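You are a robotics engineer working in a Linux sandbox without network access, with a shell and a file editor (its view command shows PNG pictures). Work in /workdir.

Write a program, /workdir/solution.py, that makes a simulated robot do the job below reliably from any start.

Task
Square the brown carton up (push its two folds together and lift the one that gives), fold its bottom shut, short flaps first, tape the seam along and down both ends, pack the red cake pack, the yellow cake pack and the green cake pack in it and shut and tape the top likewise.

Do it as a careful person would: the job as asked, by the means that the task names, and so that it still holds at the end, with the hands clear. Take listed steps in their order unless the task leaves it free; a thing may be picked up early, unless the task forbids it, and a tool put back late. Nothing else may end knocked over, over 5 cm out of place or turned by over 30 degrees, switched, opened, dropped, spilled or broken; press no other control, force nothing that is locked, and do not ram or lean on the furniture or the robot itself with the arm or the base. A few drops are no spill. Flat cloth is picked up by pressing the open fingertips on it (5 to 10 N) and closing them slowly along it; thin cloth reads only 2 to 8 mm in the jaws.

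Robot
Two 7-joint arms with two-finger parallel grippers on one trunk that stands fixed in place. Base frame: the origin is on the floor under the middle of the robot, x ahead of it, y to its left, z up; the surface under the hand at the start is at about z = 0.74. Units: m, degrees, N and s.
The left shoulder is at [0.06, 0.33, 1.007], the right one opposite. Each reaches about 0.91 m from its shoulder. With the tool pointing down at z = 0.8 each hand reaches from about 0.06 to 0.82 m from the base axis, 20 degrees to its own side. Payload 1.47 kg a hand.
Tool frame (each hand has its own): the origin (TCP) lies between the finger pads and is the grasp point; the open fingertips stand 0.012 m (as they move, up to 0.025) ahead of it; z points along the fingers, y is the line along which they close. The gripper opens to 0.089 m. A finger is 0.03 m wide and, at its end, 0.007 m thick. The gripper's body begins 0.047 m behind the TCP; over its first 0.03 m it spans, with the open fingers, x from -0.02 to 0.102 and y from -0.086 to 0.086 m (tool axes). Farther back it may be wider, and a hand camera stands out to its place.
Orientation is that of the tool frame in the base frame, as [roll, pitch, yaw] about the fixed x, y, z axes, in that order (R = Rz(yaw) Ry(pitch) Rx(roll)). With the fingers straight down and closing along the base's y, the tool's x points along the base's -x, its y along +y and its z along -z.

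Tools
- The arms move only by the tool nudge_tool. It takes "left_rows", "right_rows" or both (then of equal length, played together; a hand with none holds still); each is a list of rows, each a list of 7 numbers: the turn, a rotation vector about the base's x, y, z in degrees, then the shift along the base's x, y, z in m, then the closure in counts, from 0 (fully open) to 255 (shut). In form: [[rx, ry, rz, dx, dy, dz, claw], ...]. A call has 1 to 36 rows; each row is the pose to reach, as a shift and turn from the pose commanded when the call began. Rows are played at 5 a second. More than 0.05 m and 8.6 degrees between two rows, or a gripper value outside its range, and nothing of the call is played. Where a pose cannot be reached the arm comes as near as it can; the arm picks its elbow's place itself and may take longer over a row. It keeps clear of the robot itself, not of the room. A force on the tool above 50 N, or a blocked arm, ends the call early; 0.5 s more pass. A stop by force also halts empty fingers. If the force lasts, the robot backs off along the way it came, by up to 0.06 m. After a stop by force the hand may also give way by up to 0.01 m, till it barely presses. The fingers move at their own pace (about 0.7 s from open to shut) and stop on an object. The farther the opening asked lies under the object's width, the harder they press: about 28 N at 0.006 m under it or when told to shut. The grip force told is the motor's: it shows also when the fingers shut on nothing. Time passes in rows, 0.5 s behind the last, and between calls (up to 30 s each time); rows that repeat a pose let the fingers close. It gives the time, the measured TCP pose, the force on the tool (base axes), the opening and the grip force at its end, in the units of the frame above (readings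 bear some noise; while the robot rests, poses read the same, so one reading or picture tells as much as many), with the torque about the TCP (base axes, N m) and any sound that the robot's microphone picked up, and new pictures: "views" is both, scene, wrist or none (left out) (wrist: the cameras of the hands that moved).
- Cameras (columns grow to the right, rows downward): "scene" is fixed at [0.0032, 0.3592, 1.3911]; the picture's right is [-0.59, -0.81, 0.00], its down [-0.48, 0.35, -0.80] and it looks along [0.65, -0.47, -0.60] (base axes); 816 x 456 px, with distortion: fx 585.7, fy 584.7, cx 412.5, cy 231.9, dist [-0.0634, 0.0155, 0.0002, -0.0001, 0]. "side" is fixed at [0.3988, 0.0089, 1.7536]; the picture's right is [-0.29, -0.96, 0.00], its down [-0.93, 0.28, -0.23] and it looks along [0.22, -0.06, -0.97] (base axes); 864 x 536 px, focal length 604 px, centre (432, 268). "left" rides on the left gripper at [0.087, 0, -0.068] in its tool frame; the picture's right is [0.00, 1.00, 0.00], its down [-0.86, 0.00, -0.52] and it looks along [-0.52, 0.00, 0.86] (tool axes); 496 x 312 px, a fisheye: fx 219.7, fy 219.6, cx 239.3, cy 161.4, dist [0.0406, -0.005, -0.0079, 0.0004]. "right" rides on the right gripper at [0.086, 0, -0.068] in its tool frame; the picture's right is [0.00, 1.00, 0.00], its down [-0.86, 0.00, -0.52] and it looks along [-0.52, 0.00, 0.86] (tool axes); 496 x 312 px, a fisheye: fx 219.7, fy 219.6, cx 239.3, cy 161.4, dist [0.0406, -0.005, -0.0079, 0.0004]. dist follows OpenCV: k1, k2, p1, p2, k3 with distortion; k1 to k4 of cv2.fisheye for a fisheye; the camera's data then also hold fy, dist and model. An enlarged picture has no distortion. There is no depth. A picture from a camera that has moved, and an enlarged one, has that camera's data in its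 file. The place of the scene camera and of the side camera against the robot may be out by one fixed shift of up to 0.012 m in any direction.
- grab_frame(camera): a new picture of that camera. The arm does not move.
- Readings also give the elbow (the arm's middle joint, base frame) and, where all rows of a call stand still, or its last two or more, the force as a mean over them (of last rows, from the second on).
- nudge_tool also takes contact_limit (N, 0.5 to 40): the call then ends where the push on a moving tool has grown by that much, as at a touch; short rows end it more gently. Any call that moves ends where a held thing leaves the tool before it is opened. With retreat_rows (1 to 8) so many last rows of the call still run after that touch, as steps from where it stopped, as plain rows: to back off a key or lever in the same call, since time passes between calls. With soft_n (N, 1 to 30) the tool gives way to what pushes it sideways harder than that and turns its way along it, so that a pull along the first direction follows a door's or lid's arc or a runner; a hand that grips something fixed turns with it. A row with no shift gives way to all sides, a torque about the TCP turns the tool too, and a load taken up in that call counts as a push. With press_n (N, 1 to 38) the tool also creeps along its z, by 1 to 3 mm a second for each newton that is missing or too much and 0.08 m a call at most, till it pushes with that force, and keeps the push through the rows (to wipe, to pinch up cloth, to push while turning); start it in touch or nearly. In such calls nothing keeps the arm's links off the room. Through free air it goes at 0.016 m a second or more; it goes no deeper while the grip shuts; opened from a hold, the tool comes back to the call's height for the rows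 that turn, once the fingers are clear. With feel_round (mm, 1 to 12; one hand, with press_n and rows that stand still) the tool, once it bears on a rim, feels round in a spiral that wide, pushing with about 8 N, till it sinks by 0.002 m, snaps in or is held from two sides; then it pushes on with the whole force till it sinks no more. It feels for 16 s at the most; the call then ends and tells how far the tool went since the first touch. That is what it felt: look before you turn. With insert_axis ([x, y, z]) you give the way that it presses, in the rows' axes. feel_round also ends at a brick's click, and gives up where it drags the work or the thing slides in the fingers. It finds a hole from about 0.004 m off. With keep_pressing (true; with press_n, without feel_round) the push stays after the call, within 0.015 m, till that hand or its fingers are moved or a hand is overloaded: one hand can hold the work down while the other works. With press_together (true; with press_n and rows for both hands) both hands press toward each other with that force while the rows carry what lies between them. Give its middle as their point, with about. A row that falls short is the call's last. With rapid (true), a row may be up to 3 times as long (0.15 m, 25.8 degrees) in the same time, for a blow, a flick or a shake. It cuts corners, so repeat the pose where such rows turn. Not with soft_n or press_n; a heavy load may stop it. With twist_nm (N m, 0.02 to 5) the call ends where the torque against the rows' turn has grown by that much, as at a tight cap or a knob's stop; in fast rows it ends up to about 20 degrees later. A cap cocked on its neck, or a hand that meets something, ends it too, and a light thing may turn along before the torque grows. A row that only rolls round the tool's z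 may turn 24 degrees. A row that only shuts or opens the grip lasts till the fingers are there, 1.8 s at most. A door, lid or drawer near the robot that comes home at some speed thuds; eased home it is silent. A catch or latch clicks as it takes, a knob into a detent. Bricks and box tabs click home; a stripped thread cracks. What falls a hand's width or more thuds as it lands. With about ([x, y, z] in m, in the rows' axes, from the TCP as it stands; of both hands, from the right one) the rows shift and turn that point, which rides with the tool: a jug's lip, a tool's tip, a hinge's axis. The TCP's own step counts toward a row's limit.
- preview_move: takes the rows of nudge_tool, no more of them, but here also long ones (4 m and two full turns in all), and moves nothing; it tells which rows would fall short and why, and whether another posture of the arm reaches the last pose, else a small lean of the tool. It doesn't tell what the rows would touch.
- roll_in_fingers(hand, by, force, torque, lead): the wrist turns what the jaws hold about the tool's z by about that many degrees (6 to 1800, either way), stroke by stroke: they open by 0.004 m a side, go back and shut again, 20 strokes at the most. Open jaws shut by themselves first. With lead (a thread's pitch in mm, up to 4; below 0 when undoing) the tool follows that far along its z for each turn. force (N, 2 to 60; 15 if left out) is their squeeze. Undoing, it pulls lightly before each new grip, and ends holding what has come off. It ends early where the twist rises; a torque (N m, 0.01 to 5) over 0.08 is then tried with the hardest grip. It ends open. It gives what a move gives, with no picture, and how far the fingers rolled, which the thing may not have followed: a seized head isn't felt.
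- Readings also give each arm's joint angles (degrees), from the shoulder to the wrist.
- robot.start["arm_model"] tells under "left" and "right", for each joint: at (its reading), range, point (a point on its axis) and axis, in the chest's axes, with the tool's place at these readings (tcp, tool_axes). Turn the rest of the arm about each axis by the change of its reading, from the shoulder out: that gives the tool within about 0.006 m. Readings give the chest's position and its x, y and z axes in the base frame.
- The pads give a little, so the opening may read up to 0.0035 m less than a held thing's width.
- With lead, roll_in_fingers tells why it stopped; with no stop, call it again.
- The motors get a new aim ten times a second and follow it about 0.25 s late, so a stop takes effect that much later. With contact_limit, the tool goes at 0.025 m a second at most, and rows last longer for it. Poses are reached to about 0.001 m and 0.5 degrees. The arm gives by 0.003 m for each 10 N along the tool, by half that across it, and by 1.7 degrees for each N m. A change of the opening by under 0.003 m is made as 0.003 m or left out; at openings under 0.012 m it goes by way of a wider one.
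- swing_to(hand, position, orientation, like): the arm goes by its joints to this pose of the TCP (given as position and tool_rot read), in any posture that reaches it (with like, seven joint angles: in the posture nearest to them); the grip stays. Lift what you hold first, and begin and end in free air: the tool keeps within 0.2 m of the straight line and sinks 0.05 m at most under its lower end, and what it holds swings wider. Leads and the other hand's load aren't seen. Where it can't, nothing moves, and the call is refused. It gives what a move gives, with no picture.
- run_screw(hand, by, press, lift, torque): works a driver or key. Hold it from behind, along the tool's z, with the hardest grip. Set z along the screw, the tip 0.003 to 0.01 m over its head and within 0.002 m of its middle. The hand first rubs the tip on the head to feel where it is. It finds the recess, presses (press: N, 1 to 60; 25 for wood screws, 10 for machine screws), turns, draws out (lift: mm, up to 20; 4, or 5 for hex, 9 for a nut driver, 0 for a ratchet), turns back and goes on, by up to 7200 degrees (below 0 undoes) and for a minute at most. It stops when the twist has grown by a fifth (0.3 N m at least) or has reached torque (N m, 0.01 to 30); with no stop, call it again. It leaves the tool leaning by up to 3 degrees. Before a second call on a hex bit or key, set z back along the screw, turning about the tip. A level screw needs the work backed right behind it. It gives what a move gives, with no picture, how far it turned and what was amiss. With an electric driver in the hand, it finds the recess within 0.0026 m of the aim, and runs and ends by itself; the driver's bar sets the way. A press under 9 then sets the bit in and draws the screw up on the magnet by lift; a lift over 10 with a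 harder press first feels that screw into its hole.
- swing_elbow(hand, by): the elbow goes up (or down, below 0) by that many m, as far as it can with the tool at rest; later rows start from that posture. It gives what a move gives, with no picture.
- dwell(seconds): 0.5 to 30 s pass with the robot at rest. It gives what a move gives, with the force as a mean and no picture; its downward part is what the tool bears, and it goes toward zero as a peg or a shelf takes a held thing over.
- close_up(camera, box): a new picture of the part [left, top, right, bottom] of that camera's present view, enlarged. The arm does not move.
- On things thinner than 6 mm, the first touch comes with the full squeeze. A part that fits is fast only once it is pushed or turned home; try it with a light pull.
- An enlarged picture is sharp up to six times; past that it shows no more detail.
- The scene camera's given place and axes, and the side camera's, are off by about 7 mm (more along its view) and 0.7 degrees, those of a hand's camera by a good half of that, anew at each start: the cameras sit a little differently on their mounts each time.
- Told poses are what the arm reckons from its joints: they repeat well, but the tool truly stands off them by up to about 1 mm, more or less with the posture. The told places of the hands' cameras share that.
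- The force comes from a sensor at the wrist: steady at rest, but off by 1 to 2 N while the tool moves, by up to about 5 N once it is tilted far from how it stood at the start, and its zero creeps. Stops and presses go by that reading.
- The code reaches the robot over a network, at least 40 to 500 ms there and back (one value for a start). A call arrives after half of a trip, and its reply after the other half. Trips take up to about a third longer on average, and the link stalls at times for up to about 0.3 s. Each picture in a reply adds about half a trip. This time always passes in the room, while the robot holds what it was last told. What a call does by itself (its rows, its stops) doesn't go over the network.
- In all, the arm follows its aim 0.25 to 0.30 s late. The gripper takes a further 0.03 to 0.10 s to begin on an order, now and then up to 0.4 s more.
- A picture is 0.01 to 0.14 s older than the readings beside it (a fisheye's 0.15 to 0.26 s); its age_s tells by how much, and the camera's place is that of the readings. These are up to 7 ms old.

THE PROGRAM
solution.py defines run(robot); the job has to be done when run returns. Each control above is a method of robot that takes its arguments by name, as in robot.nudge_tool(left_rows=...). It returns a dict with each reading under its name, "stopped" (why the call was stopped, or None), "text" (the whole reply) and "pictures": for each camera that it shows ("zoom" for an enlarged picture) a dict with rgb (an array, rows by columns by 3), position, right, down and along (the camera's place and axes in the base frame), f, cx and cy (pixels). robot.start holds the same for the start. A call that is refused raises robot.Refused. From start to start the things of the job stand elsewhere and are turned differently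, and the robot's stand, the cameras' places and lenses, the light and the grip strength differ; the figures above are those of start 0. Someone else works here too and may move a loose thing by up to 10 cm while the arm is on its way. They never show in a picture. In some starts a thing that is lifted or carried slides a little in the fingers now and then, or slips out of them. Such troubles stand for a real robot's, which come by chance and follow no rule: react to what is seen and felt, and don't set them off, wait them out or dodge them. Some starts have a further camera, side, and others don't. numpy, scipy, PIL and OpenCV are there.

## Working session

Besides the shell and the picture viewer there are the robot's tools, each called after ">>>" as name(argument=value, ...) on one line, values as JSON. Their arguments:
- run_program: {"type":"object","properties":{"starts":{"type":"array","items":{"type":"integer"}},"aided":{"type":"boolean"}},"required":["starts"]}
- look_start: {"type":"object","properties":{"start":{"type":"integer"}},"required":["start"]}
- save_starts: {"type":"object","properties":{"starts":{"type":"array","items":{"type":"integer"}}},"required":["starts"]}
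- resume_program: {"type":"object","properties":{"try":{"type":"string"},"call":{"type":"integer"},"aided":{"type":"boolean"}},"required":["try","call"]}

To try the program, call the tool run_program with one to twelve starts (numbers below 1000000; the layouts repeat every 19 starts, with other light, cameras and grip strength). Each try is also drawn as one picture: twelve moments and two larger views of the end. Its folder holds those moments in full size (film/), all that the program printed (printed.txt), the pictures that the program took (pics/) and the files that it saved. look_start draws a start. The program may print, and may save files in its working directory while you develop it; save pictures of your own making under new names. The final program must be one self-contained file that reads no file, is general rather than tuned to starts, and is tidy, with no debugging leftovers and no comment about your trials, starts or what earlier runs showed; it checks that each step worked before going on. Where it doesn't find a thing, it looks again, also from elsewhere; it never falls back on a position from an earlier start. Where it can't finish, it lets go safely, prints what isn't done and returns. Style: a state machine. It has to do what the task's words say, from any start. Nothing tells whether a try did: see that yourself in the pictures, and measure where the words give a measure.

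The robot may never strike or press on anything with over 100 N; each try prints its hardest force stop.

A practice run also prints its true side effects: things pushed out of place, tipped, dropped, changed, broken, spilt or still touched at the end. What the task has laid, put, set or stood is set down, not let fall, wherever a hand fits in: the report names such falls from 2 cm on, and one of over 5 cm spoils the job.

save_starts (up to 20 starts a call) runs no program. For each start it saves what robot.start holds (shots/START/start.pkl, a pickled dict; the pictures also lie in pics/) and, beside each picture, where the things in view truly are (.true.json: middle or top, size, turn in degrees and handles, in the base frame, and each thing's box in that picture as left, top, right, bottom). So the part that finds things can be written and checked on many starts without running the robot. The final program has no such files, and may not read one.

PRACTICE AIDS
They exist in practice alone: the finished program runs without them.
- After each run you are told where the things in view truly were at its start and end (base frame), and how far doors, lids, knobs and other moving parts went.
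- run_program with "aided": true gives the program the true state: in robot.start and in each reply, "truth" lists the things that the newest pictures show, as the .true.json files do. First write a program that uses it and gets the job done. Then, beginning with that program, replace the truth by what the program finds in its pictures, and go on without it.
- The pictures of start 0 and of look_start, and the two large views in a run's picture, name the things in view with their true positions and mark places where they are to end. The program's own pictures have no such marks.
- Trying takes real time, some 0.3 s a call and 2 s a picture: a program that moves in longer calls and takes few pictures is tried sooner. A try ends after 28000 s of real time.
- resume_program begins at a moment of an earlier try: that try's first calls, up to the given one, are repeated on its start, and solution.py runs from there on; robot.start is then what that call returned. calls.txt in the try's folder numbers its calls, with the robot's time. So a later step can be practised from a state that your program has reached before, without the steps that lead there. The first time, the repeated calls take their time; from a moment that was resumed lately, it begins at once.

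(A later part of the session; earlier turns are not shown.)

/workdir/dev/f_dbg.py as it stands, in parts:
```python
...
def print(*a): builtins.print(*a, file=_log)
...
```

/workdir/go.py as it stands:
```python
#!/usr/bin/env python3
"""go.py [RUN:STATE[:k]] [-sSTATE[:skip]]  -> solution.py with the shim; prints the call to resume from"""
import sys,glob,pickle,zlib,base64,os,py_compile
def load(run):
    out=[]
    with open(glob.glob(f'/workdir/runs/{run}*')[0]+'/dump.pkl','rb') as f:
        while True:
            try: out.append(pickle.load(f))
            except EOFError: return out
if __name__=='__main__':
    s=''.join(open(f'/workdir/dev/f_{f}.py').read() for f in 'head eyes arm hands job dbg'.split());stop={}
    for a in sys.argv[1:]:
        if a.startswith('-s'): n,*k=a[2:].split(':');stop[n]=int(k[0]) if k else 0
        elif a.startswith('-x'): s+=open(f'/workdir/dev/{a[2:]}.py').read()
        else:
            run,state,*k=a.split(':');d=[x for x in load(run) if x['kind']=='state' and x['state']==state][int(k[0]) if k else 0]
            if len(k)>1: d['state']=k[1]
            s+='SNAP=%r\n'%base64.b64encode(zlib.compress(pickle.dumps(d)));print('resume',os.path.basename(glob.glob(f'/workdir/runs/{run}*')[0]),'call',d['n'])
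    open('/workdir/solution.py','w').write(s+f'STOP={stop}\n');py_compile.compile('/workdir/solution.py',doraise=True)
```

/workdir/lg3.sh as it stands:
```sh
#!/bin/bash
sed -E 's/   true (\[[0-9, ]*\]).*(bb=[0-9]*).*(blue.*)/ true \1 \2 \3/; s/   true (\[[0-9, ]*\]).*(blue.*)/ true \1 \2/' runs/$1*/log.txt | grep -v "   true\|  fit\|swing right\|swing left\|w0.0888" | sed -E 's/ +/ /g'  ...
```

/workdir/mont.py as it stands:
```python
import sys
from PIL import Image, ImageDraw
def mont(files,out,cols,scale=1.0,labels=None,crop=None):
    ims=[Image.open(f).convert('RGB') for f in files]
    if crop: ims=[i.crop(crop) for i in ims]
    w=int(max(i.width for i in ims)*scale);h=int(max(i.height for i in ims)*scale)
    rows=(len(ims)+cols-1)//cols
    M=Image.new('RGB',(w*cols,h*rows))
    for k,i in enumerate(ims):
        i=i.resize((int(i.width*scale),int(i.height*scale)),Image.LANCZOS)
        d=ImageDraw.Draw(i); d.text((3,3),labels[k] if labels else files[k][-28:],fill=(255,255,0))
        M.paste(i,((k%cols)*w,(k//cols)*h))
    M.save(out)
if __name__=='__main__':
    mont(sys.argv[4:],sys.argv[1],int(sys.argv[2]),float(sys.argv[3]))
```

```bash
cd /workdir && echo "#### 228"; ./lg3.sh 069_start228 | sed -n '/TRIAL 2 begins/,/\[460\]/p'; echo "#### 230"; ./lg3.sh 069_start230 | sed -n '/TRIAL 5 begins/,$p' | head -36; echo "#### 231"; ./lg3.sh 069_start231 | sed -n '/TRIAL 4 begins/,$p' | head -36; ls runs/069_start230 runs/069_start230/film
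```

```text
#### 228
TRIAL 2 begins
== return_gun call 407 t=919 cpu=191
 [411] nudge t=926 L[0.45 0.36 1.02] F[0.1 0.3 0.1] w0.0889 g0 
DROP at 0.4 [ 0.592 -0.043 1.146]
 [414] nudge t=940 R[ 0.593 -0.044 1.146] F[-0.1 0.1 0.7] w0.0680 g0 heard=thud, thud
 [416] nudge t=944 R[ 0.593 -0.044 1.146] F[-0.1 0. 0.6] w0.0000 g16 
return_gun: let go
== recover call 416 t=944 cpu=201
== find_gun call 416 t=944 cpu=201
 [421] nudge t=954 R[ 0.646 -0.257 1.074] F[-0.4 0.5 0.3] w0.0889 g0 
 true [423] blue[0.722, -0.063, 0.769]108
 true [426] bb=90 blue[0.722, -0.063, 0.769]108
 true [430] bb=90 blue[0.722, -0.063, 0.769]108
 fallen Gun[ 0.722 -0.059][106.918 -0.266 -2.844 0.001] q0.85/334
== fetch_gun call 430 t=964 cpu=212
== slide_gun call 430 t=964 cpu=213
 plan right (0, -15) [0.6 1.5 1.5 1.5] [ 42. 43. -22. 75. 10. 51. 22.]
 [431] nudge t=984 R[ 0.495 -0.16 1.074] F[-0.2 0.3 0.2] w0.0509 g0 
 true [438] blue[0.722, -0.063, 0.769]108
 [439] nudge t=1002 R[ 0.698 -0.031 0.829] F[-0.3 0.4 0. ] w0.0509 g0 
 [440] nudge t=1003 R[ 0.698 -0.031 0.823] F[-0.3 0.2 0.1] w0.0509 g0 
 [441] nudge t=1004 R[ 0.698 -0.03 0.82 ] F[-1.5 -0.3 3.8] w0.0509 g0 
 [442] nudge t=1006 R[ 0.698 -0.03 0.82 ] F[-2.8 -0.8 10.5] w0.0513 g1 
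 [443] nudge t=1007 R[ 0.7 -0.029 0.82 ] F[-5.7 -2.3 17.8] w0.0517 g5 
 [444] nudge t=1008 R[ 0.7 -0.029 0.82 ] F[-6.4 -2.2 20. ] w0.0521 g5 
 [445] nudge t=1018 R[ 0.685 -0.235 0.819] F[ 1.9 -0.1 18.8] w0.0521 g4 
 [446] nudge t=1020 R[ 0.681 -0.279 0.819] F[ 0.5 5.7 19.4] w0.0528 g6 
 [447] nudge t=1022 R[ 0.674 -0.285 0.848] F[-0.2 0.5 -0.3] w0.0502 g0 stopped=stopped in row 3 (right hand): the held thing left the tool; the comman
 [448] nudge t=1023 R[ 0.675 -0.285 0.893] F[-0.2 0.3 0.2] w0.0502 g0 
== find_gun call 448 t=1023 cpu=220
 [450] nudge t=1027 R[ 0.605 -0.436 1.1 ] F[-0.2 0.5 0. ] w0.0889 g0 
 true [452] blue[0.674, -0.323, 0.769]57
 true [455] blue[0.674, -0.323, 0.769]57
 true [459] bb=90 blue[0.674, -0.323, 0.769]57
 fallen Gun[ 0.677 -0.32 ][ 56.458 -3.022 360.068 0.002] q0.88/385
== fetch_gun call 459 t=1038 cpu=230
 [460] nudge t=1049 R[ 0.548 -0.399 1.1 ] F[-0.3 0.4 0.1] w0.0680 g0 
#### 230
TRIAL 5 begins
== return_gun call 725 t=1545 cpu=474
DROP at 0.3 [0.591 0.028 1. ]
 [730] nudge t=1561 R[0.591 0.028 1. ] F[-0.4 0.9 1.2] w0.0679 g0 
 [732] nudge t=1565 R[0.591 0.028 1. ] F[-0.4 1. 1.1] w0.0000 g16 
return_gun: let go
== recover call 732 t=1565 cpu=484
 [733] nudge t=1567 R[0.578 0.034 1.029] F[-0.5 0.9 1.2] w0.0000 g15 
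== find_gun call 733 t=1567 cpu=484
 [739] nudge t=1576 R[ 0.582 -0.183 1.029] F[-0.2 0.7 1. ] w0.0883 g0 
 true [741] bb=90 blue[0.577, 0.065, 0.789]-71/90
 true [745] bb=90 blue[0.577, 0.065, 0.789]-71/90
 true [752] bb=90 blue[0.577, 0.065, 0.789]-71/90
 fallen Gun[0.577 0.064][-70.483 -21.521 269.62 0.021] q0.65/147
== fetch_gun call 752 t=1591 cpu=495
 [753] nudge t=1605 R[0.346 0.075 1.029] F[-0.3 0.7 1.1] w0.0715 g0 
 true [758] bb=90 blue[0.577, 0.065, 0.789]-71/90
 [759] nudge t=1614 R[0.536 0.178 0.82 ] F[0. 0.5 1. ] w0.0715 g0 
 [760] nudge t=1617 R[0.537 0.178 0.793] F[-0.3 -0.5 2.7] w0.0720 g0 stopped=stopped in row 8 (right hand): the force on the tool changed by as much a
fetch_gun: the fingers do not go down round the tape gun
== recover call 760 t=1617 cpu=499
 [761] nudge t=1621 R[0.537 0.172 0.997] F[-0.2 0.7 0.7] w0.0715 g0 
== find_gun call 761 t=1621 cpu=499
 [767] nudge t=1631 R[ 0.524 -0.113 1.033] F[-0.3 0.5 1. ] w0.0883 g0 
 true [769] bb=90 blue[0.577, 0.065, 0.789]-71/90
 true [773] bb=90 blue[0.577, 0.065, 0.789]-71/90
 true [781] bb=90 blue[0.577, 0.065, 0.789]-71/90
 fallen Gun[0.582 0.066][-70. -20.865 -74.567 0.025] q0.72/139
== fetch_gun call 781 t=1648 cpu=510
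 [782] nudge t=1662 R[0.359 0.125 1.079] F[-0.4 0.6 0.9] w0.0715 g0 
 true [789] bb=90 blue[0.577, 0.065, 0.789]-71/90
 [790] nudge t=1675 R[0.531 0.184 0.826] F[-0.5 0.7 1.3] w0.0715 g0 
 [791] nudge t=1678 R[0.531 0.185 0.788] F[-0.7 0.3 2.2] w0.0715 g1 stopped=stopped in row 9 (right hand): the force on the tool changed by as much as
fetch_gun: the fingers do not go down round the tape gun
== recover call 791 t=1678 cpu=513
 [792] nudge t=1682 R[0.527 0.184 1.005] F[-0.4 0.6 0.9] w0.0715 g0 
#### 231
TRIAL 4 begins
== return_gun call 654 t=1560 cpu=398
DROP at 0.36 [ 0.532 -0.019 1.157]
 [657] nudge t=1574 R[ 0.531 -0.019 1.157] F[-1.1 1.7 0.9] w0.0683 g0 
 [659] nudge t=1578 R[ 0.531 -0.019 1.157] F[-1. 1.7 1. ] w0.0000 g19 
return_gun: let go
== recover call 659 t=1578 cpu=406
== find_gun call 659 t=1578 cpu=406
 [664] nudge t=1588 R[ 0.635 -0.285 1.029] F[-0.9 1.5 0.5] w0.0889 g0 
 fallen Gun[0.656 0.064][109.22 8.618 -14.435 0.018] q0.82/236
== fetch_gun call 679 t=1611 cpu=418
 [680] nudge t=1625 R[ 0.399 -0.027 1.03 ] F[-1.1 1.9 0.6] w0.0679 g0 
 true [685] bb=90 blue[0.657, 0.059, 0.784]109/15
 [686] nudge t=1635 R[0.696 0. 0.858] F[-1.1 1.2 0.7] w0.0679 g0 
 [687] nudge t=1638 R[ 0.696 -0. 0.811] F[-1.1 1.2 1.7] w0.0679 g0 stopped=stopped in row 10 (right hand): the force on the tool changed by as much as
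fetch_gun: the fingers do not go down round the tape gun
== recover call 687 t=1638 cpu=420
 [688] nudge t=1643 R[ 0.697 -0.009 1.006] F[-0.9 1.2 0.8] w0.0679 g0 
== find_gun call 688 t=1643 cpu=420
 [693] nudge t=1652 R[ 0.634 -0.268 1.065] F[-0.9 1.6 0.5] w0.0889 g0 
 true [707] bb=90 blue[0.656, 0.059, 0.784]109/15
 fallen Gun[0.656 0.064][109.192 8.455 -14.687 0.018] q0.85/315
== fetch_gun call 707 t=1672 cpu=431
 [708] nudge t=1686 R[ 0.398 -0.01 1.064] F[-1.1 1.9 0.4] w0.0679 g0 
 true [712] bb=90 blue[0.656, 0.059, 0.784]109/15
 [713] nudge t=1695 R[0.695 0.001 0.858] F[-1.2 1.7 0.6] w0.0679 g0 
 [714] nudge t=1698 R[0.696 0. 0.811] F[-1.1 1.1 1.6] w0.0679 g0 stopped=stopped in row 10 (right hand): the force on the tool changed by as much as w
fetch_gun: the fingers do not go down round the tape gun
== recover call 714 t=1698 cpu=433
 [715] nudge t=1703 R[ 0.696 -0.009 1.005] F[-1.2 1.4 0.5] w0.0679 g0 
== find_gun call 715 t=1703 cpu=433
 [720] nudge t=1713 R[ 0.634 -0.268 1.064] F[-1.1 1.6 0.2] w0.0889 g0 
 true [733] bb=90 blue[0.656, 0.059, 0.784]109/15
 fallen Gun[0.656 0.064][109.221 8.213 -14.738 0.017] q0.86/317
== fetch_gun call 733 t=1731 cpu=444
 [734] nudge t=1744 R[ 0.398 -0.01 1.065] F[-1.2 1.8 0.3] w0.0679 g0 
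runs/069_start230:
calls.txt
dump.pkl
film
film.png
log.txt
pics
printed.txt
solution.py

runs/069_start230/film:
00_0s.png
01_66s.png
02_106s.png
03_171s.png
04_279s.png
05_394s.png
06_611s.png
07_797s.png
08_989s.png
09_1228s.png
10_1455s.png
11_1788s.png
```

```bash
cd /workdir && python3 - <<'E'
import glob
from PIL import Image
for s in (228,230,231,237,239,241):
    f=sorted(glob.glob(f'runs/069_start{s}/film/*'))[-1]; print(f, Image.open(f).size)
E
python3 mont.py v/a.png 3 0.75 $(for s in 228 230 231 237 239 241; do ls runs/069_start$s/film/* | tail -1; done)
```

```text
runs/069_start228/film/11_1186s.png (640, 400)
runs/069_start230/film/11_1788s.png (640, 400)
runs/069_start231/film/11_1818s.png (640, 400)
runs/069_start237/film/11_2198s.png (640, 400)
runs/069_start239/film/11_2491s.png (640, 400)
runs/069_start241/film/11_762s.png (640, 400)
```

View /workdir/v/a.png

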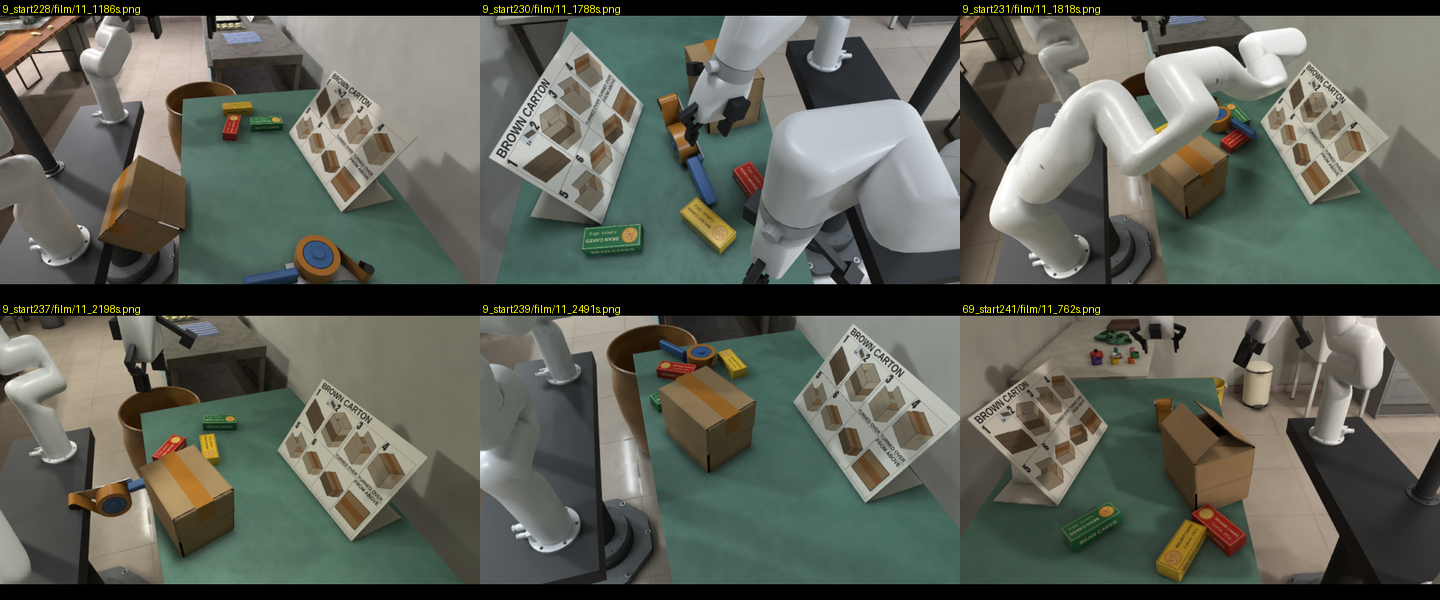

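```bash
cd /workdir && cat dev/falls.py; for r in 056 057 060; do for d in runs/${r}_start*; do [ -f $d/log.txt ] && grep -B3 -E "^(tape|return_gun|take_gun|fetch_gun|recover):.*(left the|has left)" $d/log.txt | grep -E "nudge|swing|^[a-z_]+:" | tail -6 | sed -E 's/ +/ /g' | cut -c1-130 | sed "s|^|${d#runs/} |" | grep -E ":" | grep -v "nudge.*stopped" ; done; done; grep -H ":" runs/06[14]_start*/printed.txt | cut -c1-160
```

```text
"""falls.py RUN : every find_gun outcome in a run's logs (pose as fitted, what was done next)"""
import sys,glob,os,numpy as np
sys.path.insert(0,'/workdir')
from go import load
for d in sorted(glob.glob(f'/workdir/runs/{sys.argv[1]}_start*')):
    S=[x for x in load(os.path.basename(d)+'/../'+os.path.basename(d)) if x['kind']=='state'] if 0 else None
    import pickle
    S=[]
    with open(d+'/dump.pkl','rb') as f:
        while True:
            try: x=pickle.load(f)
            except EOFError: break
            if x['kind']=='state': S.append(x)
    out=[];last=None
    for a,b in zip(S,S[1:]):
        if a['state']=='find_gun' and b['state']!='recover':
            g=b['job'][0]['gun'][2]['numbers'];h=b['job'][0]['home']
            t=f"{b['state'][:2]}{b['n']}({g[0]:.2f},{g[1]:.2f} y{g[2]:.0f} p{g[3]:.0f} r{(g[4]+135)%360-135:.0f})" if b['state']!='take_stock' else f"OK{np.hypot(*(g[:2]-h[1][:2]))*1000:.0f}\n   "
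            out.append(t)
    print(os.path.basename(d)[9:],' '.join(out if len(out)<22 else out[:4]+['...']+out[-12:]).rstrip())
056_start21  [281] swing t=491 R[ 0.574 -0.453 0.88 ] F[ 0.7 -0.8 1.2] w0.0000 g15 stopped=stopped (right hand): the held thing left the tool;
056_start21 return_gun: stopped (right hand): the held thing left the tool; the commanded pose is now the measured one
057_start43  [234] swing t=416 R[ 0.456 -0.621 0.876] F[ 0.1 -2.3 -1.1] w0.0000 g16 stopped=stopped (right hand): the held thing left the tool
057_start43 tape: stopped (right hand): the held thing left the tool; the commanded pose is now the measured one
057_start46 tape: stopped in row 4 (right hand): the held thing left the tool; the commanded pose is now the measured one
057_start52  [665] swing t=1078 R[ 0.685 -0.436 0.981] F[1.1 1.7 0.2] w0.0000 g14 stopped=stopped (right hand): the held thing left the tool; 
057_start52 tape: stopped (right hand): the held thing left the tool; the commanded pose is now the measured one
060_start62 return_gun: stopped (right hand): the held thing left the tool; the commanded pose is now the measured one
060_start62  [688] swing t=1232 L[0.501 0.009 1.128] F[0.4 0.2 0.4] w0.0887 g0 stopped=stopped (right hand): the held thing left the tool; the
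060_start62 tape: stopped (right hand): the held thing left the tool; the commanded pose is now the measured one
runs/061_start78/printed.txt:pack: the yellow pack does not come to rest on the floor
runs/061_start78/printed.txt:pack: the green pack does not come to rest on the floor
runs/061_start79/printed.txt:bring_carton: the carton has moved
runs/061_start80/printed.txt:tape: stopped (right hand): the held thing left the tool; the commanded pose is now the measured one
runs/061_start86/printed.txt:pack: stopped in row 5 (left hand): the held thing left the tool; the commanded pose is now the measured one
runs/064_start90/printed.txt:take_gun: stopped in row 5 (right hand): the held thing left the tool; the commanded pose is now the measured one
runs/064_start91/printed.txt:pack: the green pack is not where it was
runs/064_start93/printed.txt:return_gun: stopped (right hand): the held thing left the tool; the commanded pose is now the measured one
runs/064_start93/printed.txt:fetch_gun: the tape gun is not between the jaws
runs/064_start93/printed.txt:fetch_gun: the tape gun is not between the jaws
runs/064_start93/printed.txt:fetch_gun: the tape gun is not between the jaws
runs/064_start93/printed.txt:fetch_gun: the tape gun is not between the jaws
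runs/064_start93/printed.txt:Not done: shutting and taping its bottom, packing the red pack, packing the yellow pack, packing the green pack, shutting and tapin
runs/064_start95/printed.txt:tape: stopped (right hand): the held thing left the tool; the commanded pose is now the measured one
runs/064_start95/printed.txt:pack: the fingers do not go down round the red pack
runs/064_start96/printed.txt:tape: stopped (right hand): the held thing left the tool; the commanded pose is now the measured one
runs/064_start96/printed.txt:tape: stopped (right hand): the held thing left the tool; the commanded pose is now the measured one
runs/064_start99/printed.txt:pack: stopped in row 5 (left hand): the held thing left the tool; the commanded pose is now the measured one
```

```bash
cd /workdir && grep -n "def take_gun" -A150 dev/f_job.py | cut -d- -f2- | head -190; wc -l solution_064.py
```

```text
888:    def take_gun(self):
        """Take the gun in a posture from which it can be carried low to the carton."""
        hands, held = self.hands, self.firm_grip()
        self.look(self.carton)
        require(self.carton.numbers[6:].min() > 25, 'a long flap stands up again')
        self.look(self.gun, ['right'], (60, 90, 120, 150))
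        ways = self.gun_grasps()
        with hands.laden('right', held.balls()):
            way = hands.handiest('right', ways, self.taping_ways(held)[1].postures[0], self.room(self.gun), -1)
        self.pick_up(held, way, 255)
        return 'tape'

    def lay(self, seam, stations, inward, zero):
        """Roll the tape on from the first of these stations to the last, and once more if it is not heard to unroll."""
        hands, widest = self.hands, seam.gun.squeezed + 0.0006
        for again in (True, False):
            hands.heard = ''
            hands.press('right', inward, seam.FORCE, zero, seam.give(stations[0], inward), widest)
            for last, station in zip(stations, stations[1:]):
                give = seam.give(station, inward)
                depth = (hands.aim['right'].p - seam.pose(last).p) @ inward
                depth += seam.FORCE * (give - seam.give(last, inward))
                hands.move(0.035, right=[shifted(seam.pose(station), depth * inward)])
                hands.press('right', inward, seam.FORCE, zero, give, widest)
            if 'rip' in hands.heard or not again:
                return
            hands.move(0.05, right=[shifted(seam.pose(station), -0.004 * inward) for station in stations[::-1]])
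            self.feel()

    def tape(self):
        """One strip: up the right wall, along the seam and down the left wall, while the left hand holds the flaps."""
        hands, carton = self.hands, self.carton
        self.feel()
        seam, way, first, second = self.taping_ways(self.held)
        ahead = seam.ahead
        self.approach(left=first, right=way)
        self.confirm(carton, 'left')
        self.feel()
        zero = hands.force('left')
        hands.move(0.06, left=first.poses[1:])
        hands.press('left', -Z, 20, zero)

        hands.move(0.08, right=[*seam.route()[:2], seam.pose(seam.up[0], -0.004)])
        self.lay(seam, seam.up, ahead, hands.force('right'))
        hands.move(0.04, right=[seam.pose(seam.up[1], -0.002), seam.pose(seam.up[1], 0, 0.017),
                                seam.pose(seam.over[0], -0.007, 0.004), seam.pose(seam.over[0], 0, 0.004)])
        zero = hands.force('right')
        self.lay(seam, seam.over[:3], -Z, zero)
        hands.shift('left', 0.05 * Z + 0.02 * ahead, 0.06)
        hands.travel('left', second, [*self.room(carton), *carton.folded(90, 90, 90)])
        hands.move(0.06, left=second.poses[1:2])
        hands.press('left', -Z, 20, hands.force('left'))
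        self.lay(seam, seam.over[2:], -Z, zero)
        hands.move(0.04, right=[seam.pose(seam.over[-1], 0.012, 0.002), seam.pose(seam.down[0], 0.003, 0.016),
                                seam.pose(seam.down[0], 0.004)])
        self.count['strips', carton.other_end_shut] += 1
        self.lay(seam, seam.down, -ahead, hands.force('right'))
        hands.heard = ''
        hands.move(0.05, right=[seam.pose(seam.down[1], 0.005), *seam.route()[-2:]])
        for extra in (0.13, 0.16):
            if 'snap' not in hands.heard:
                hands.move(0.05, right=[seam.pose(seam.down[1], 0.025, extra)])
        hands.move(0.08, left=second.poses[:1])
        self.expect((90,) * 4, 2)
        return 'return_gun'

    def return_gun(self):
        self.park('left')
        self.put_back()
        return 'check_tape'

    def tape_shown(self, views):
        """Whether tape shows at points along the seam and down the end walls, in views from the left and the right."""
        carton = self.carton
        shut = self.sight(views, carton.with_flaps((90,) * 4, 2))
        ajar = self.sight(views, carton.with_flaps((87, 87, 52, 52), (2, 2, 5, 5)))
        require(shut.found() and shut.is_shut() and shut.quality > ajar.quality, 'the carton is not seen shut')
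        carton.become(shut)
        (along, across), top = carton.level_axes(), carton.middle() + (LONG_HINGE + BOARD / 2) * Z
        seam, wall = top + np.outer(np.linspace(-0.096, 0.096, 12), along), top - np.outer((0.016, 0.028, 0.04), Z)
        return np.concatenate([np.any([view.shows_tape(seam, across) for view in views], axis=0),
                               *(view.shows_tape(wall + (LENGTH / 2 + BOARD) * out, across)
                                 for view, out in zip(views, (-along, along)))])

    def check_tape(self):
        """The flaps must lie flat, with tape all along the seam and down both end walls; else another strip follows."""
        carton, along, taped = self.carton, self.carton.level_axes()[0], np.zeros(18, bool)
        for aside, tilts in (((-10, 0, 15), (25, 35)), ((-25, 25), (30, 40)), ((-15, 0, 20, 40), (20, 30))):
            with contextlib.suppress(NoWay):
                self.watch(tilts=tilts, left=(carton.middle() - 0.03 * along, bearing(-along) + np.array(aside)),
                           right=(carton.middle() + 0.03 * along, -bearing(along) + np.array(aside)))
                taped |= self.tape_shown(self.views(*HANDS))
            if taped.all():
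                break
        if not taped.all() and self.count['strips', carton.other_end_shut] < 3:
            return 'straighten' if self.astray() else 'take_gun'
        if not taped.all():
            self.flawed.append('top' if carton.other_end_shut else 'bottom')
        self.ends_taped = 1 + carton.other_end_shut
        return 'done' if carton.other_end_shut else 'turn_over'

    # ------------------------------------------------------------------------------------------ packing

    def spread_flaps(self):
        """Bend both long flaps outward, so that the hand and its camera fit in between them."""
        hands, carton = self.hands, self.carton
        self.look(carton)
        if self.astray():
            return 'straighten'
        if carton.numbers[6:].max() < -15 or self.count['spreads'] >= 3:
            return 'check_packs'
        self.count['spreads'] += 1
        along, across = carton.level_axes()

        def plans(hand, flap, out, side):
            begin, aside = carton.numbers[4 + flap], 0.012 * side @ along
            angles = np.linspace(begin + 12, -45 - 8 * self.count['spreads'], 7)

            def make(early, late, sideways, facing):
                leans = [lean(out, np.interp(a, [-55, 10], [late, early]), side, sideways) for a in angles]
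                poses = [flap_pose(carton, flap, a, frame(z, turn(Z, facing) @ out), 255, -1, aside, 0.05)
                         for a, z in zip(angles, leans)]
                return [shifted(poses[0], 0.07 * Z), *poses]

            options = itertools.product((-8, 0), (0, 15), (15, 25, 35), (0, -45, 45, -90, 90))
            return hands.plans(hand, options, make, self.room(carton),
                               [carton.folded(0, min(a, begin), min(a, begin)) for a in (begin, *angles)])

        ways = hands.pair(plans('left', NEAR, -across, -along), plans('right', FAR, across, along))
        self.approach(**ways)
        self.confirm(carton, *HANDS)
        hands.move(0.06, **{h: ways[h].poses[1:] for h in HANDS})
        hands.wait(2)
        hands.move(0.06, **{h: [shifted(hands.aim[h], 0.08 * Z)] for h in HANDS})
        self.expect((*carton.numbers[4:6], -24, -24), (4, 4, 12, 12))
        return 'spread_flaps'

    def contents(self):
        return [pack for pack in self.packs if pack.colour in self.packed]

    def note_pack(self, pack):
        """Note whether a pack lies in the carton, and where."""
        along, across = (axis @ (pack.middle() - self.carton.middle()) for axis in self.carton.level_axes())
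        self.packed.pop(pack.colour, None)
        if abs(along) < LENGTH / 2 and abs(across) < WIDTH / 2:
            self.packed[pack.colour] = along
        pack.floor = 2 * BOARD * (pack.colour in self.packed)

    def in_the_way(self):
        """The packs in the carton that leave too little room in its middle, each with the end (-1, 1) it belongs at."""
        packs = sorted(self.contents(), key=lambda pack: self.packed[pack.colour])
2350 solution_064.py
```

```bash
cd /workdir && echo "#### 241"; ./lg3.sh 069_start241 | sed -n '/DROP/,$p' | head -32; echo "#### 239"; ./lg3.sh 069_start239 | sed -n '/TRIAL 5 begins/,$p' | head -40; echo "#### 248"; ./lg3.sh 069_start248 | sed -n '/TRIAL 5 begins/,$p' | head -34
```

```text
#### 241
DROP at 0.92 [ 0.624 -0.365 1.028]
 [316] nudge t=670 R[ 0.624 -0.364 1.028] F[0.3 0.6 0.7] w0.0684 g0 
 [318] nudge t=674 R[ 0.624 -0.364 1.028] F[0.4 0.6 0.7] w0.0000 g22 
tape: let go
== recover call 318 t=674 cpu=174
 [319] nudge t=676 R[ 0.614 -0.368 1.05 ] F[0.3 0.5 0.6] w0.0000 g22 
== find_gun call 319 t=676 cpu=174
 [325] nudge t=687 R[ 0.661 -0.477 1.098] F[-0.1 -0.4 -0.5] w0.0889 g0 
 true [327] bb=53 blue[0.636, -0.408, 0.789]85/90
 true [331] bb=53 blue[0.636, -0.408, 0.789]85/90
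 true [335] bb=53 blue[0.636, -0.408, 0.789]85/90
 fallen Gun[ 0.635 -0.405][ 85.786 -21.901 272.383 0.023] q0.75/229
== fetch_gun call 335 t=698 cpu=185
 [336] nudge t=712 R[ 0.523 -0.462 1.074] F[ 0. -0.1 -0.2] w0.0715 g0 
 true [340] bb=53 blue[0.636, -0.408, 0.789]85/90
 [341] nudge t=720 R[ 0.628 -0.526 0.821] F[-0.6 0.2 -0.7] w0.0715 g0 
 [342] nudge t=723 R[ 0.627 -0.526 0.771] F[-0.5 -0.3 -0.4] w0.0715 g0 
 [343] nudge t=724 R[ 0.627 -0.526 0.771] F[ 0.3 -0.1 -0.4] w0.0348 g27 
 [344] nudge t=732 R[ 0.648 -0.438 1.119] F[-0.5 -0.3 -4.5] w0.0341 g27 
 true [346] bb=53 blue[0.649, -0.351, 1.005]88/88
 feel [ 0. 0. 53.901 0. ] q0.00/0
fetch_gun: the right arm has no clear way for the next move
== recover call 346 t=733 cpu=189
 [347] nudge t=736 R[ 0.648 -0.432 1.164] F[-0.5 0. -4.3] w0.0341 g27 right hand out of reach, approached as far as the arm can=row 5 (row 5: the arm 
recover: the right arm has no clear way for the next move
== recover call 347 t=736 cpu=189
 [348] nudge t=737 R[ 0.647 -0.43 1.167] F[-0.4 0.1 -4.5] w0.0341 g27 right hand out of reach, approached as far as the arm can=row 1 (row 1: the arm 
 [349] nudge t=738 R[ 0.646 -0.43 1.169] F[-0.4 -0.2 -4.8] w0.0341 g27 right hand out of reach, approached as far as the arm can=row 1 (row 1: the arm
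recover: the right arm has no clear way for the next move
== recover call 349 t=738 cpu=190
 [350] nudge t=740 R[ 0.646 -0.43 1.169] F[-0.6 -0.2 -4.6] w0.0341 g27 right hand out of reach, approached as far as the arm can=row 1 (row 1: the arm
 [351] nudge t=741 R[ 0.646 -0.429 1.171] F[-0.6 0. -4.7] w0.0341 g27 right hand out of reach, approached as far as the arm can=row 1 (row 1: the arm 
#### 239
TRIAL 5 begins
== return_gun call 964 t=2267 cpu=611
DROP at 0.2 [0.499 0.192 0.964]
 [967] nudge t=2280 R[0.498 0.192 0.965] F[-0.5 0.4 -0.9] w0.0676 g0 
 [969] nudge t=2285 R[0.498 0.192 0.965] F[-0.5 0.2 -1. ] w0.0000 g23 
return_gun: let go
== recover call 969 t=2285 cpu=618
 [970] nudge t=2286 R[0.488 0.194 0.996] F[-0.4 0.1 -0.9] w0.0000 g22 
== find_gun call 970 t=2286 cpu=618
 true [980] bb=90 blue[0.551, 0.31, 0.781]-65/24
 true [984] bb=90 blue[0.551, 0.31, 0.781]-65/24
 true [991] bb=90 blue[0.551, 0.31, 0.781]-65/24
 fallen Gun[0.551 0.307][-65.608 -7.416 -21.556 0.014] q0.72/217
== fetch_gun call 991 t=2321 cpu=630
== slide_gun call 991 t=2321 cpu=630
 plan left (30, -15) [1.5 1.5 1.5 1.5] [-126. -6. 134. 126. -8. 38. 44.]
 [994] nudge t=2347 L[0.45 0.36 1.02] F[-1.9 -1.1 -1. ] w0.0508 g0 
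 true [997] bb=90 blue[0.551, 0.31, 0.781]-65/24
 [998] nudge t=2356 L[0.568 0.279 0.845] F[-2. -1.2 -1. ] w0.0508 g0 
 [999] nudge t=2358 L[0.57 0.278 0.843] F[-1.8 -1.4 5.7] w0.0516 g2 
 [1000] nudge t=2359 L[0.572 0.276 0.84 ] F[-0.2 -2.8 10.5] w0.0524 g3 
 [1001] nudge t=2360 L[0.573 0.281 0.837] F[ 1.3 4.4 14.8] w0.0532 g4 
 [1002] nudge t=2361 L[0.574 0.28 0.836] F[ 0.1 3.2 18.2] w0.0536 g6 
 [1003] nudge t=2363 L[0.58 0.242 0.824] F[-1.9 -0.9 -1.3] w0.0508 g0 stopped=stopped in row 7 (left hand): the held thing left the tool; the commande
 [1004] nudge t=2370 L[0.606 0.116 0.823] F[-1.7 -0.9 -1. ] w0.0508 g0 
 [1005] nudge t=2371 L[0.606 0.116 0.908] F[-1.8 -0.9 -1.1] w0.0508 g0 
== find_gun call 1005 t=2371 cpu=639
 true [1012] bb=90 blue[0.541, 0.279, 0.769]-55
 true [1019] bb=90 blue[0.541, 0.279, 0.769]-55
 refused swing_to right: it found no way there; nothing moved
 refused swing_to right: it found no way there; nothing moved
 refused swing_to right: it found no way there; nothing moved
find_gun: the right arm cannot swing there
== recover call 1024 t=2406 cpu=641
== find_gun call 1024 t=2406 cpu=641
 true [1033] bb=90 blue[0.541, 0.279, 0.769]-55
 refused swing_to right: it found no way there; nothing moved
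 refused swing_to right: it found no way there; nothing moved
 refused swing_to right: it found no way there; nothing moved
find_gun: the right arm cannot swing there
#### 248
TRIAL 5 begins
== return_gun call 674 t=1459 cpu=402
DROP at 0.25 [ 0.525 -0.024 1.186]
 [676] nudge t=1467 R[ 0.525 -0.024 1.186] F[0.1 0.7 0.1] w0.0677 g0 heard=thud
 [678] nudge t=1471 R[ 0.525 -0.024 1.186] F[-0.1 0.7 0.1] w0.0000 g22 
return_gun: let go
== recover call 678 t=1471 cpu=407
== find_gun call 678 t=1471 cpu=407
 true [697] bb=90 blue[0.473, 0.154, 0.802]111/90
 fallen Gun[0.471 0.158][111.768 -1.578 271.374 0.033] q0.61/169
== fetch_gun call 697 t=1498 cpu=418
== slide_gun call 697 t=1498 cpu=420
 plan left (270, -30) [1.5 1.4 1.5 1.5] [ 79. -31. -69. 137. 1. 48. -79.]
 [698] nudge t=1521 L[0.45 0.451 1.02 ] F[0.1 0.5 0. ] w0.0507 g0 
 true [701] bb=90 blue[0.473, 0.154, 0.802]111/90
 [702] nudge t=1529 L[0.458 0.2 0.879] F[ 0.4 0.2 -0.3] w0.0507 g0 
 [703] nudge t=1530 L[0.458 0.2 0.873] F[ 0.7 0.2 -0.3] w0.0507 g0 
 [704] nudge t=1531 L[0.461 0.2 0.87 ] F[1.5 0.6 6.3] w0.0514 g2 
 [705] nudge t=1532 L[0.463 0.201 0.869] F[ 2.3 -0.7 16. ] w0.0533 g5 
 [706] nudge t=1534 L[0.464 0.2 0.869] F[ 1.6 -0.6 20.1] w0.0536 g6 
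 [707] nudge t=1536 L[0.475 0.213 0.863] F[ 0.1 0.2 -0.2] w0.0507 g0 stopped=stopped in row 4 (left hand): the held thing left the tool; the commanded
 [708] nudge t=1540 L[0.564 0.258 0.858] F[-1. 0.3 -0.4] w0.0507 g0 
 [709] nudge t=1542 L[0.564 0.258 0.943] F[-0.3 0.6 -0.1] w0.0507 g0 
== find_gun call 709 t=1542 cpu=428
find_gun: the tape gun is not to be seen
== recover call 753 t=1607 cpu=432
 [754] nudge t=1610 L[0.572 0.261 1.002] F[-0.1 0.4 -0.5] w0.0507 g0 
== find_gun call 754 t=1610 cpu=432
find_gun: the tape gun is not to be seen
== recover call 796 t=1668 cpu=436
== find_gun call 796 t=1668 cpu=436
find_gun: the tape gun is not to be seen
== recover call 840 t=1732 cpu=440
== find_gun call 840 t=1732 cpu=440
```

```bash
cd /workdir && python3 dev/falls.py 069 | cut -c1-250
```

```text
228 fe251(0.61,-0.52 y115 p-24 r-93) fe285(0.69,-0.47 y-7 p-4 r181) OK1
    fe430(0.72,-0.06 y107 p-0 r-3) fe459(0.68,-0.32 y56 p-3 r0) en516(0.69,-0.49 y1 p0 r0)
230 fe235(0.56,-0.39 y71 p-23 r-90) fe285(0.59,-0.49 y-31 p-1 r2) OK0
    fe453(0.63,-0.33 y86 p-22 r-91) fe487(0.58,-0.49 y-28 p-2 r3) ta526(0.60,-0.46 y-17 p0 r0) fe571(0.77,-0.51 y22 p-3 r-0) ta611(0.60,-0.46 y-18 p0 r0) fe664(0.66,-0.50 y-27 p0 r4) ta702(0.60,-0.46 y-19 p0 r0) fe752(0.58,0.06 y-70 p-22 r-90) fe781(
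231 fe282(0.75,-0.40 y93 p-1 r-3) fe307(0.66,-0.49 y65 p-2 r-1) OK3
    OK3
    to535(0.57,-0.41 y148 p47 r-88) fe554(0.62,-0.28 y-164 p-0 r-3) fe582(0.64,-0.47 y-110 p-0 r3) ta621(0.66,-0.58 y-1 p0 r0) fe679(0.66,0.06 y109 p9 r-14) fe707(0.66,0.06 y109 p8 r-15) fe733(0.66,0.06 y109 p8 r-15) fe759(0.66,0.06 y109 p8 r-15)
232 fe244(0.65,-0.44 y85 p-1 r-2) OK0
    fe400(0.57,-0.43 y96 p-7 r173) ta443(0.75,-0.49 y19 p0 r0) fe489(0.68,-0.45 y43 p-3 r1) ta529(0.75,-0.49 y18 p0 r0) fe581(0.76,-0.23 y73 p-1 r-3) ta623(0.76,-0.49 y18 p0 r0) fe681(0.67,-0.08 y73 p-21 r-90) fe720(0.74,-0.47 y28 p-2 r1) st760(0.76,
234 fe264(0.64,-0.45 y100 p-20 r-90)
237 fe235(0.77,-0.47 y78 p-1 r-3) fe264(0.73,-0.48 y12 p-2 r1) OK1
    to485(0.66,-0.25 y71 p46 r-87) to496(0.66,-0.25 y72 p48 r-89) fe514(0.66,-0.25 y72 p47 r-88) fe551(0.67,-0.54 y-38 p-3 r2) ta587(0.68,-0.51 y-18 p0 r0) fe637(0.64,-0.17 y63 p-7 r180) ta676(0.68,-0.51 y-19 p0 r0) en899(0.41,0.10 y169 p0 r0)
239 fe286(0.58,-0.57 y164 p-5 r188) fe309(0.59,-0.57 y166 p-0 r170) fe342(0.58,-0.44 y-79 p-0 r3) OK5
    fe452(0.61,-0.70 y63 p-2 r-1) fe478(0.65,-0.63 y51 p-2 r-3) OK3
    fe553(0.66,-0.49 y49 p-2 r-0) OK1
    fe690(0.75,-0.36 y88 p-1 r-3) fe715(0.62,-0.54 y59 p-2 r-1) ta754(0.65,-0.60 y15 p0 r0) fe866(0.60,-0.38 y153 p-3 r177) st913(0.72,-0.58 y15 p0 r0) fe991(0.55,0.31 y-66 p-7 r-22) en1072(0.58,0.10 y4 p-7 r-22)
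241 fe335(0.64,-0.41 y86 p-22 r-88)
242 fe258(0.67,-0.36 y108 p-21 r-94) OK10
    fe445(0.53,-0.35 y44 p-6 r180) st492(0.68,-0.44 y22 p0 r0) fe565(0.57,-0.43 y112 p-1 r169) fe581(0.55,-0.44 y113 p-5 r178) ta621(0.68,-0.44 y22 p0 r0) to1023(0.76,-0.42 y75 p-21 r-90) to1035(0.76,-0.42 y74 p-21 r-92) fe1047(0.76,-0.42 y74 p-21 r-
244 fe246(0.55,-0.40 y38 p-22 r-80)
245 fe230(0.65,-0.40 y114 p-21 r-89)
248 fe217(0.60,-0.42 y80 p-22 r-96) fe244(0.48,-0.41 y35 p-21 r-84) OK14
    fe380(0.43,-0.59 y126 p-6 r179) ta421(0.64,-0.56 y32 p0 r0) fe467(0.73,-0.35 y123 p-0 r-2) fe493(0.67,-0.52 y75 p-2 r-2) ta523(0.65,-0.54 y42 p0 r0) fe580(0.64,-0.46 y61 p-1 r-2) st622(0.65,-0.54 y41 p0 r0) fe697(0.47,0.16 y112 p-2 r-89) en884(0.
```

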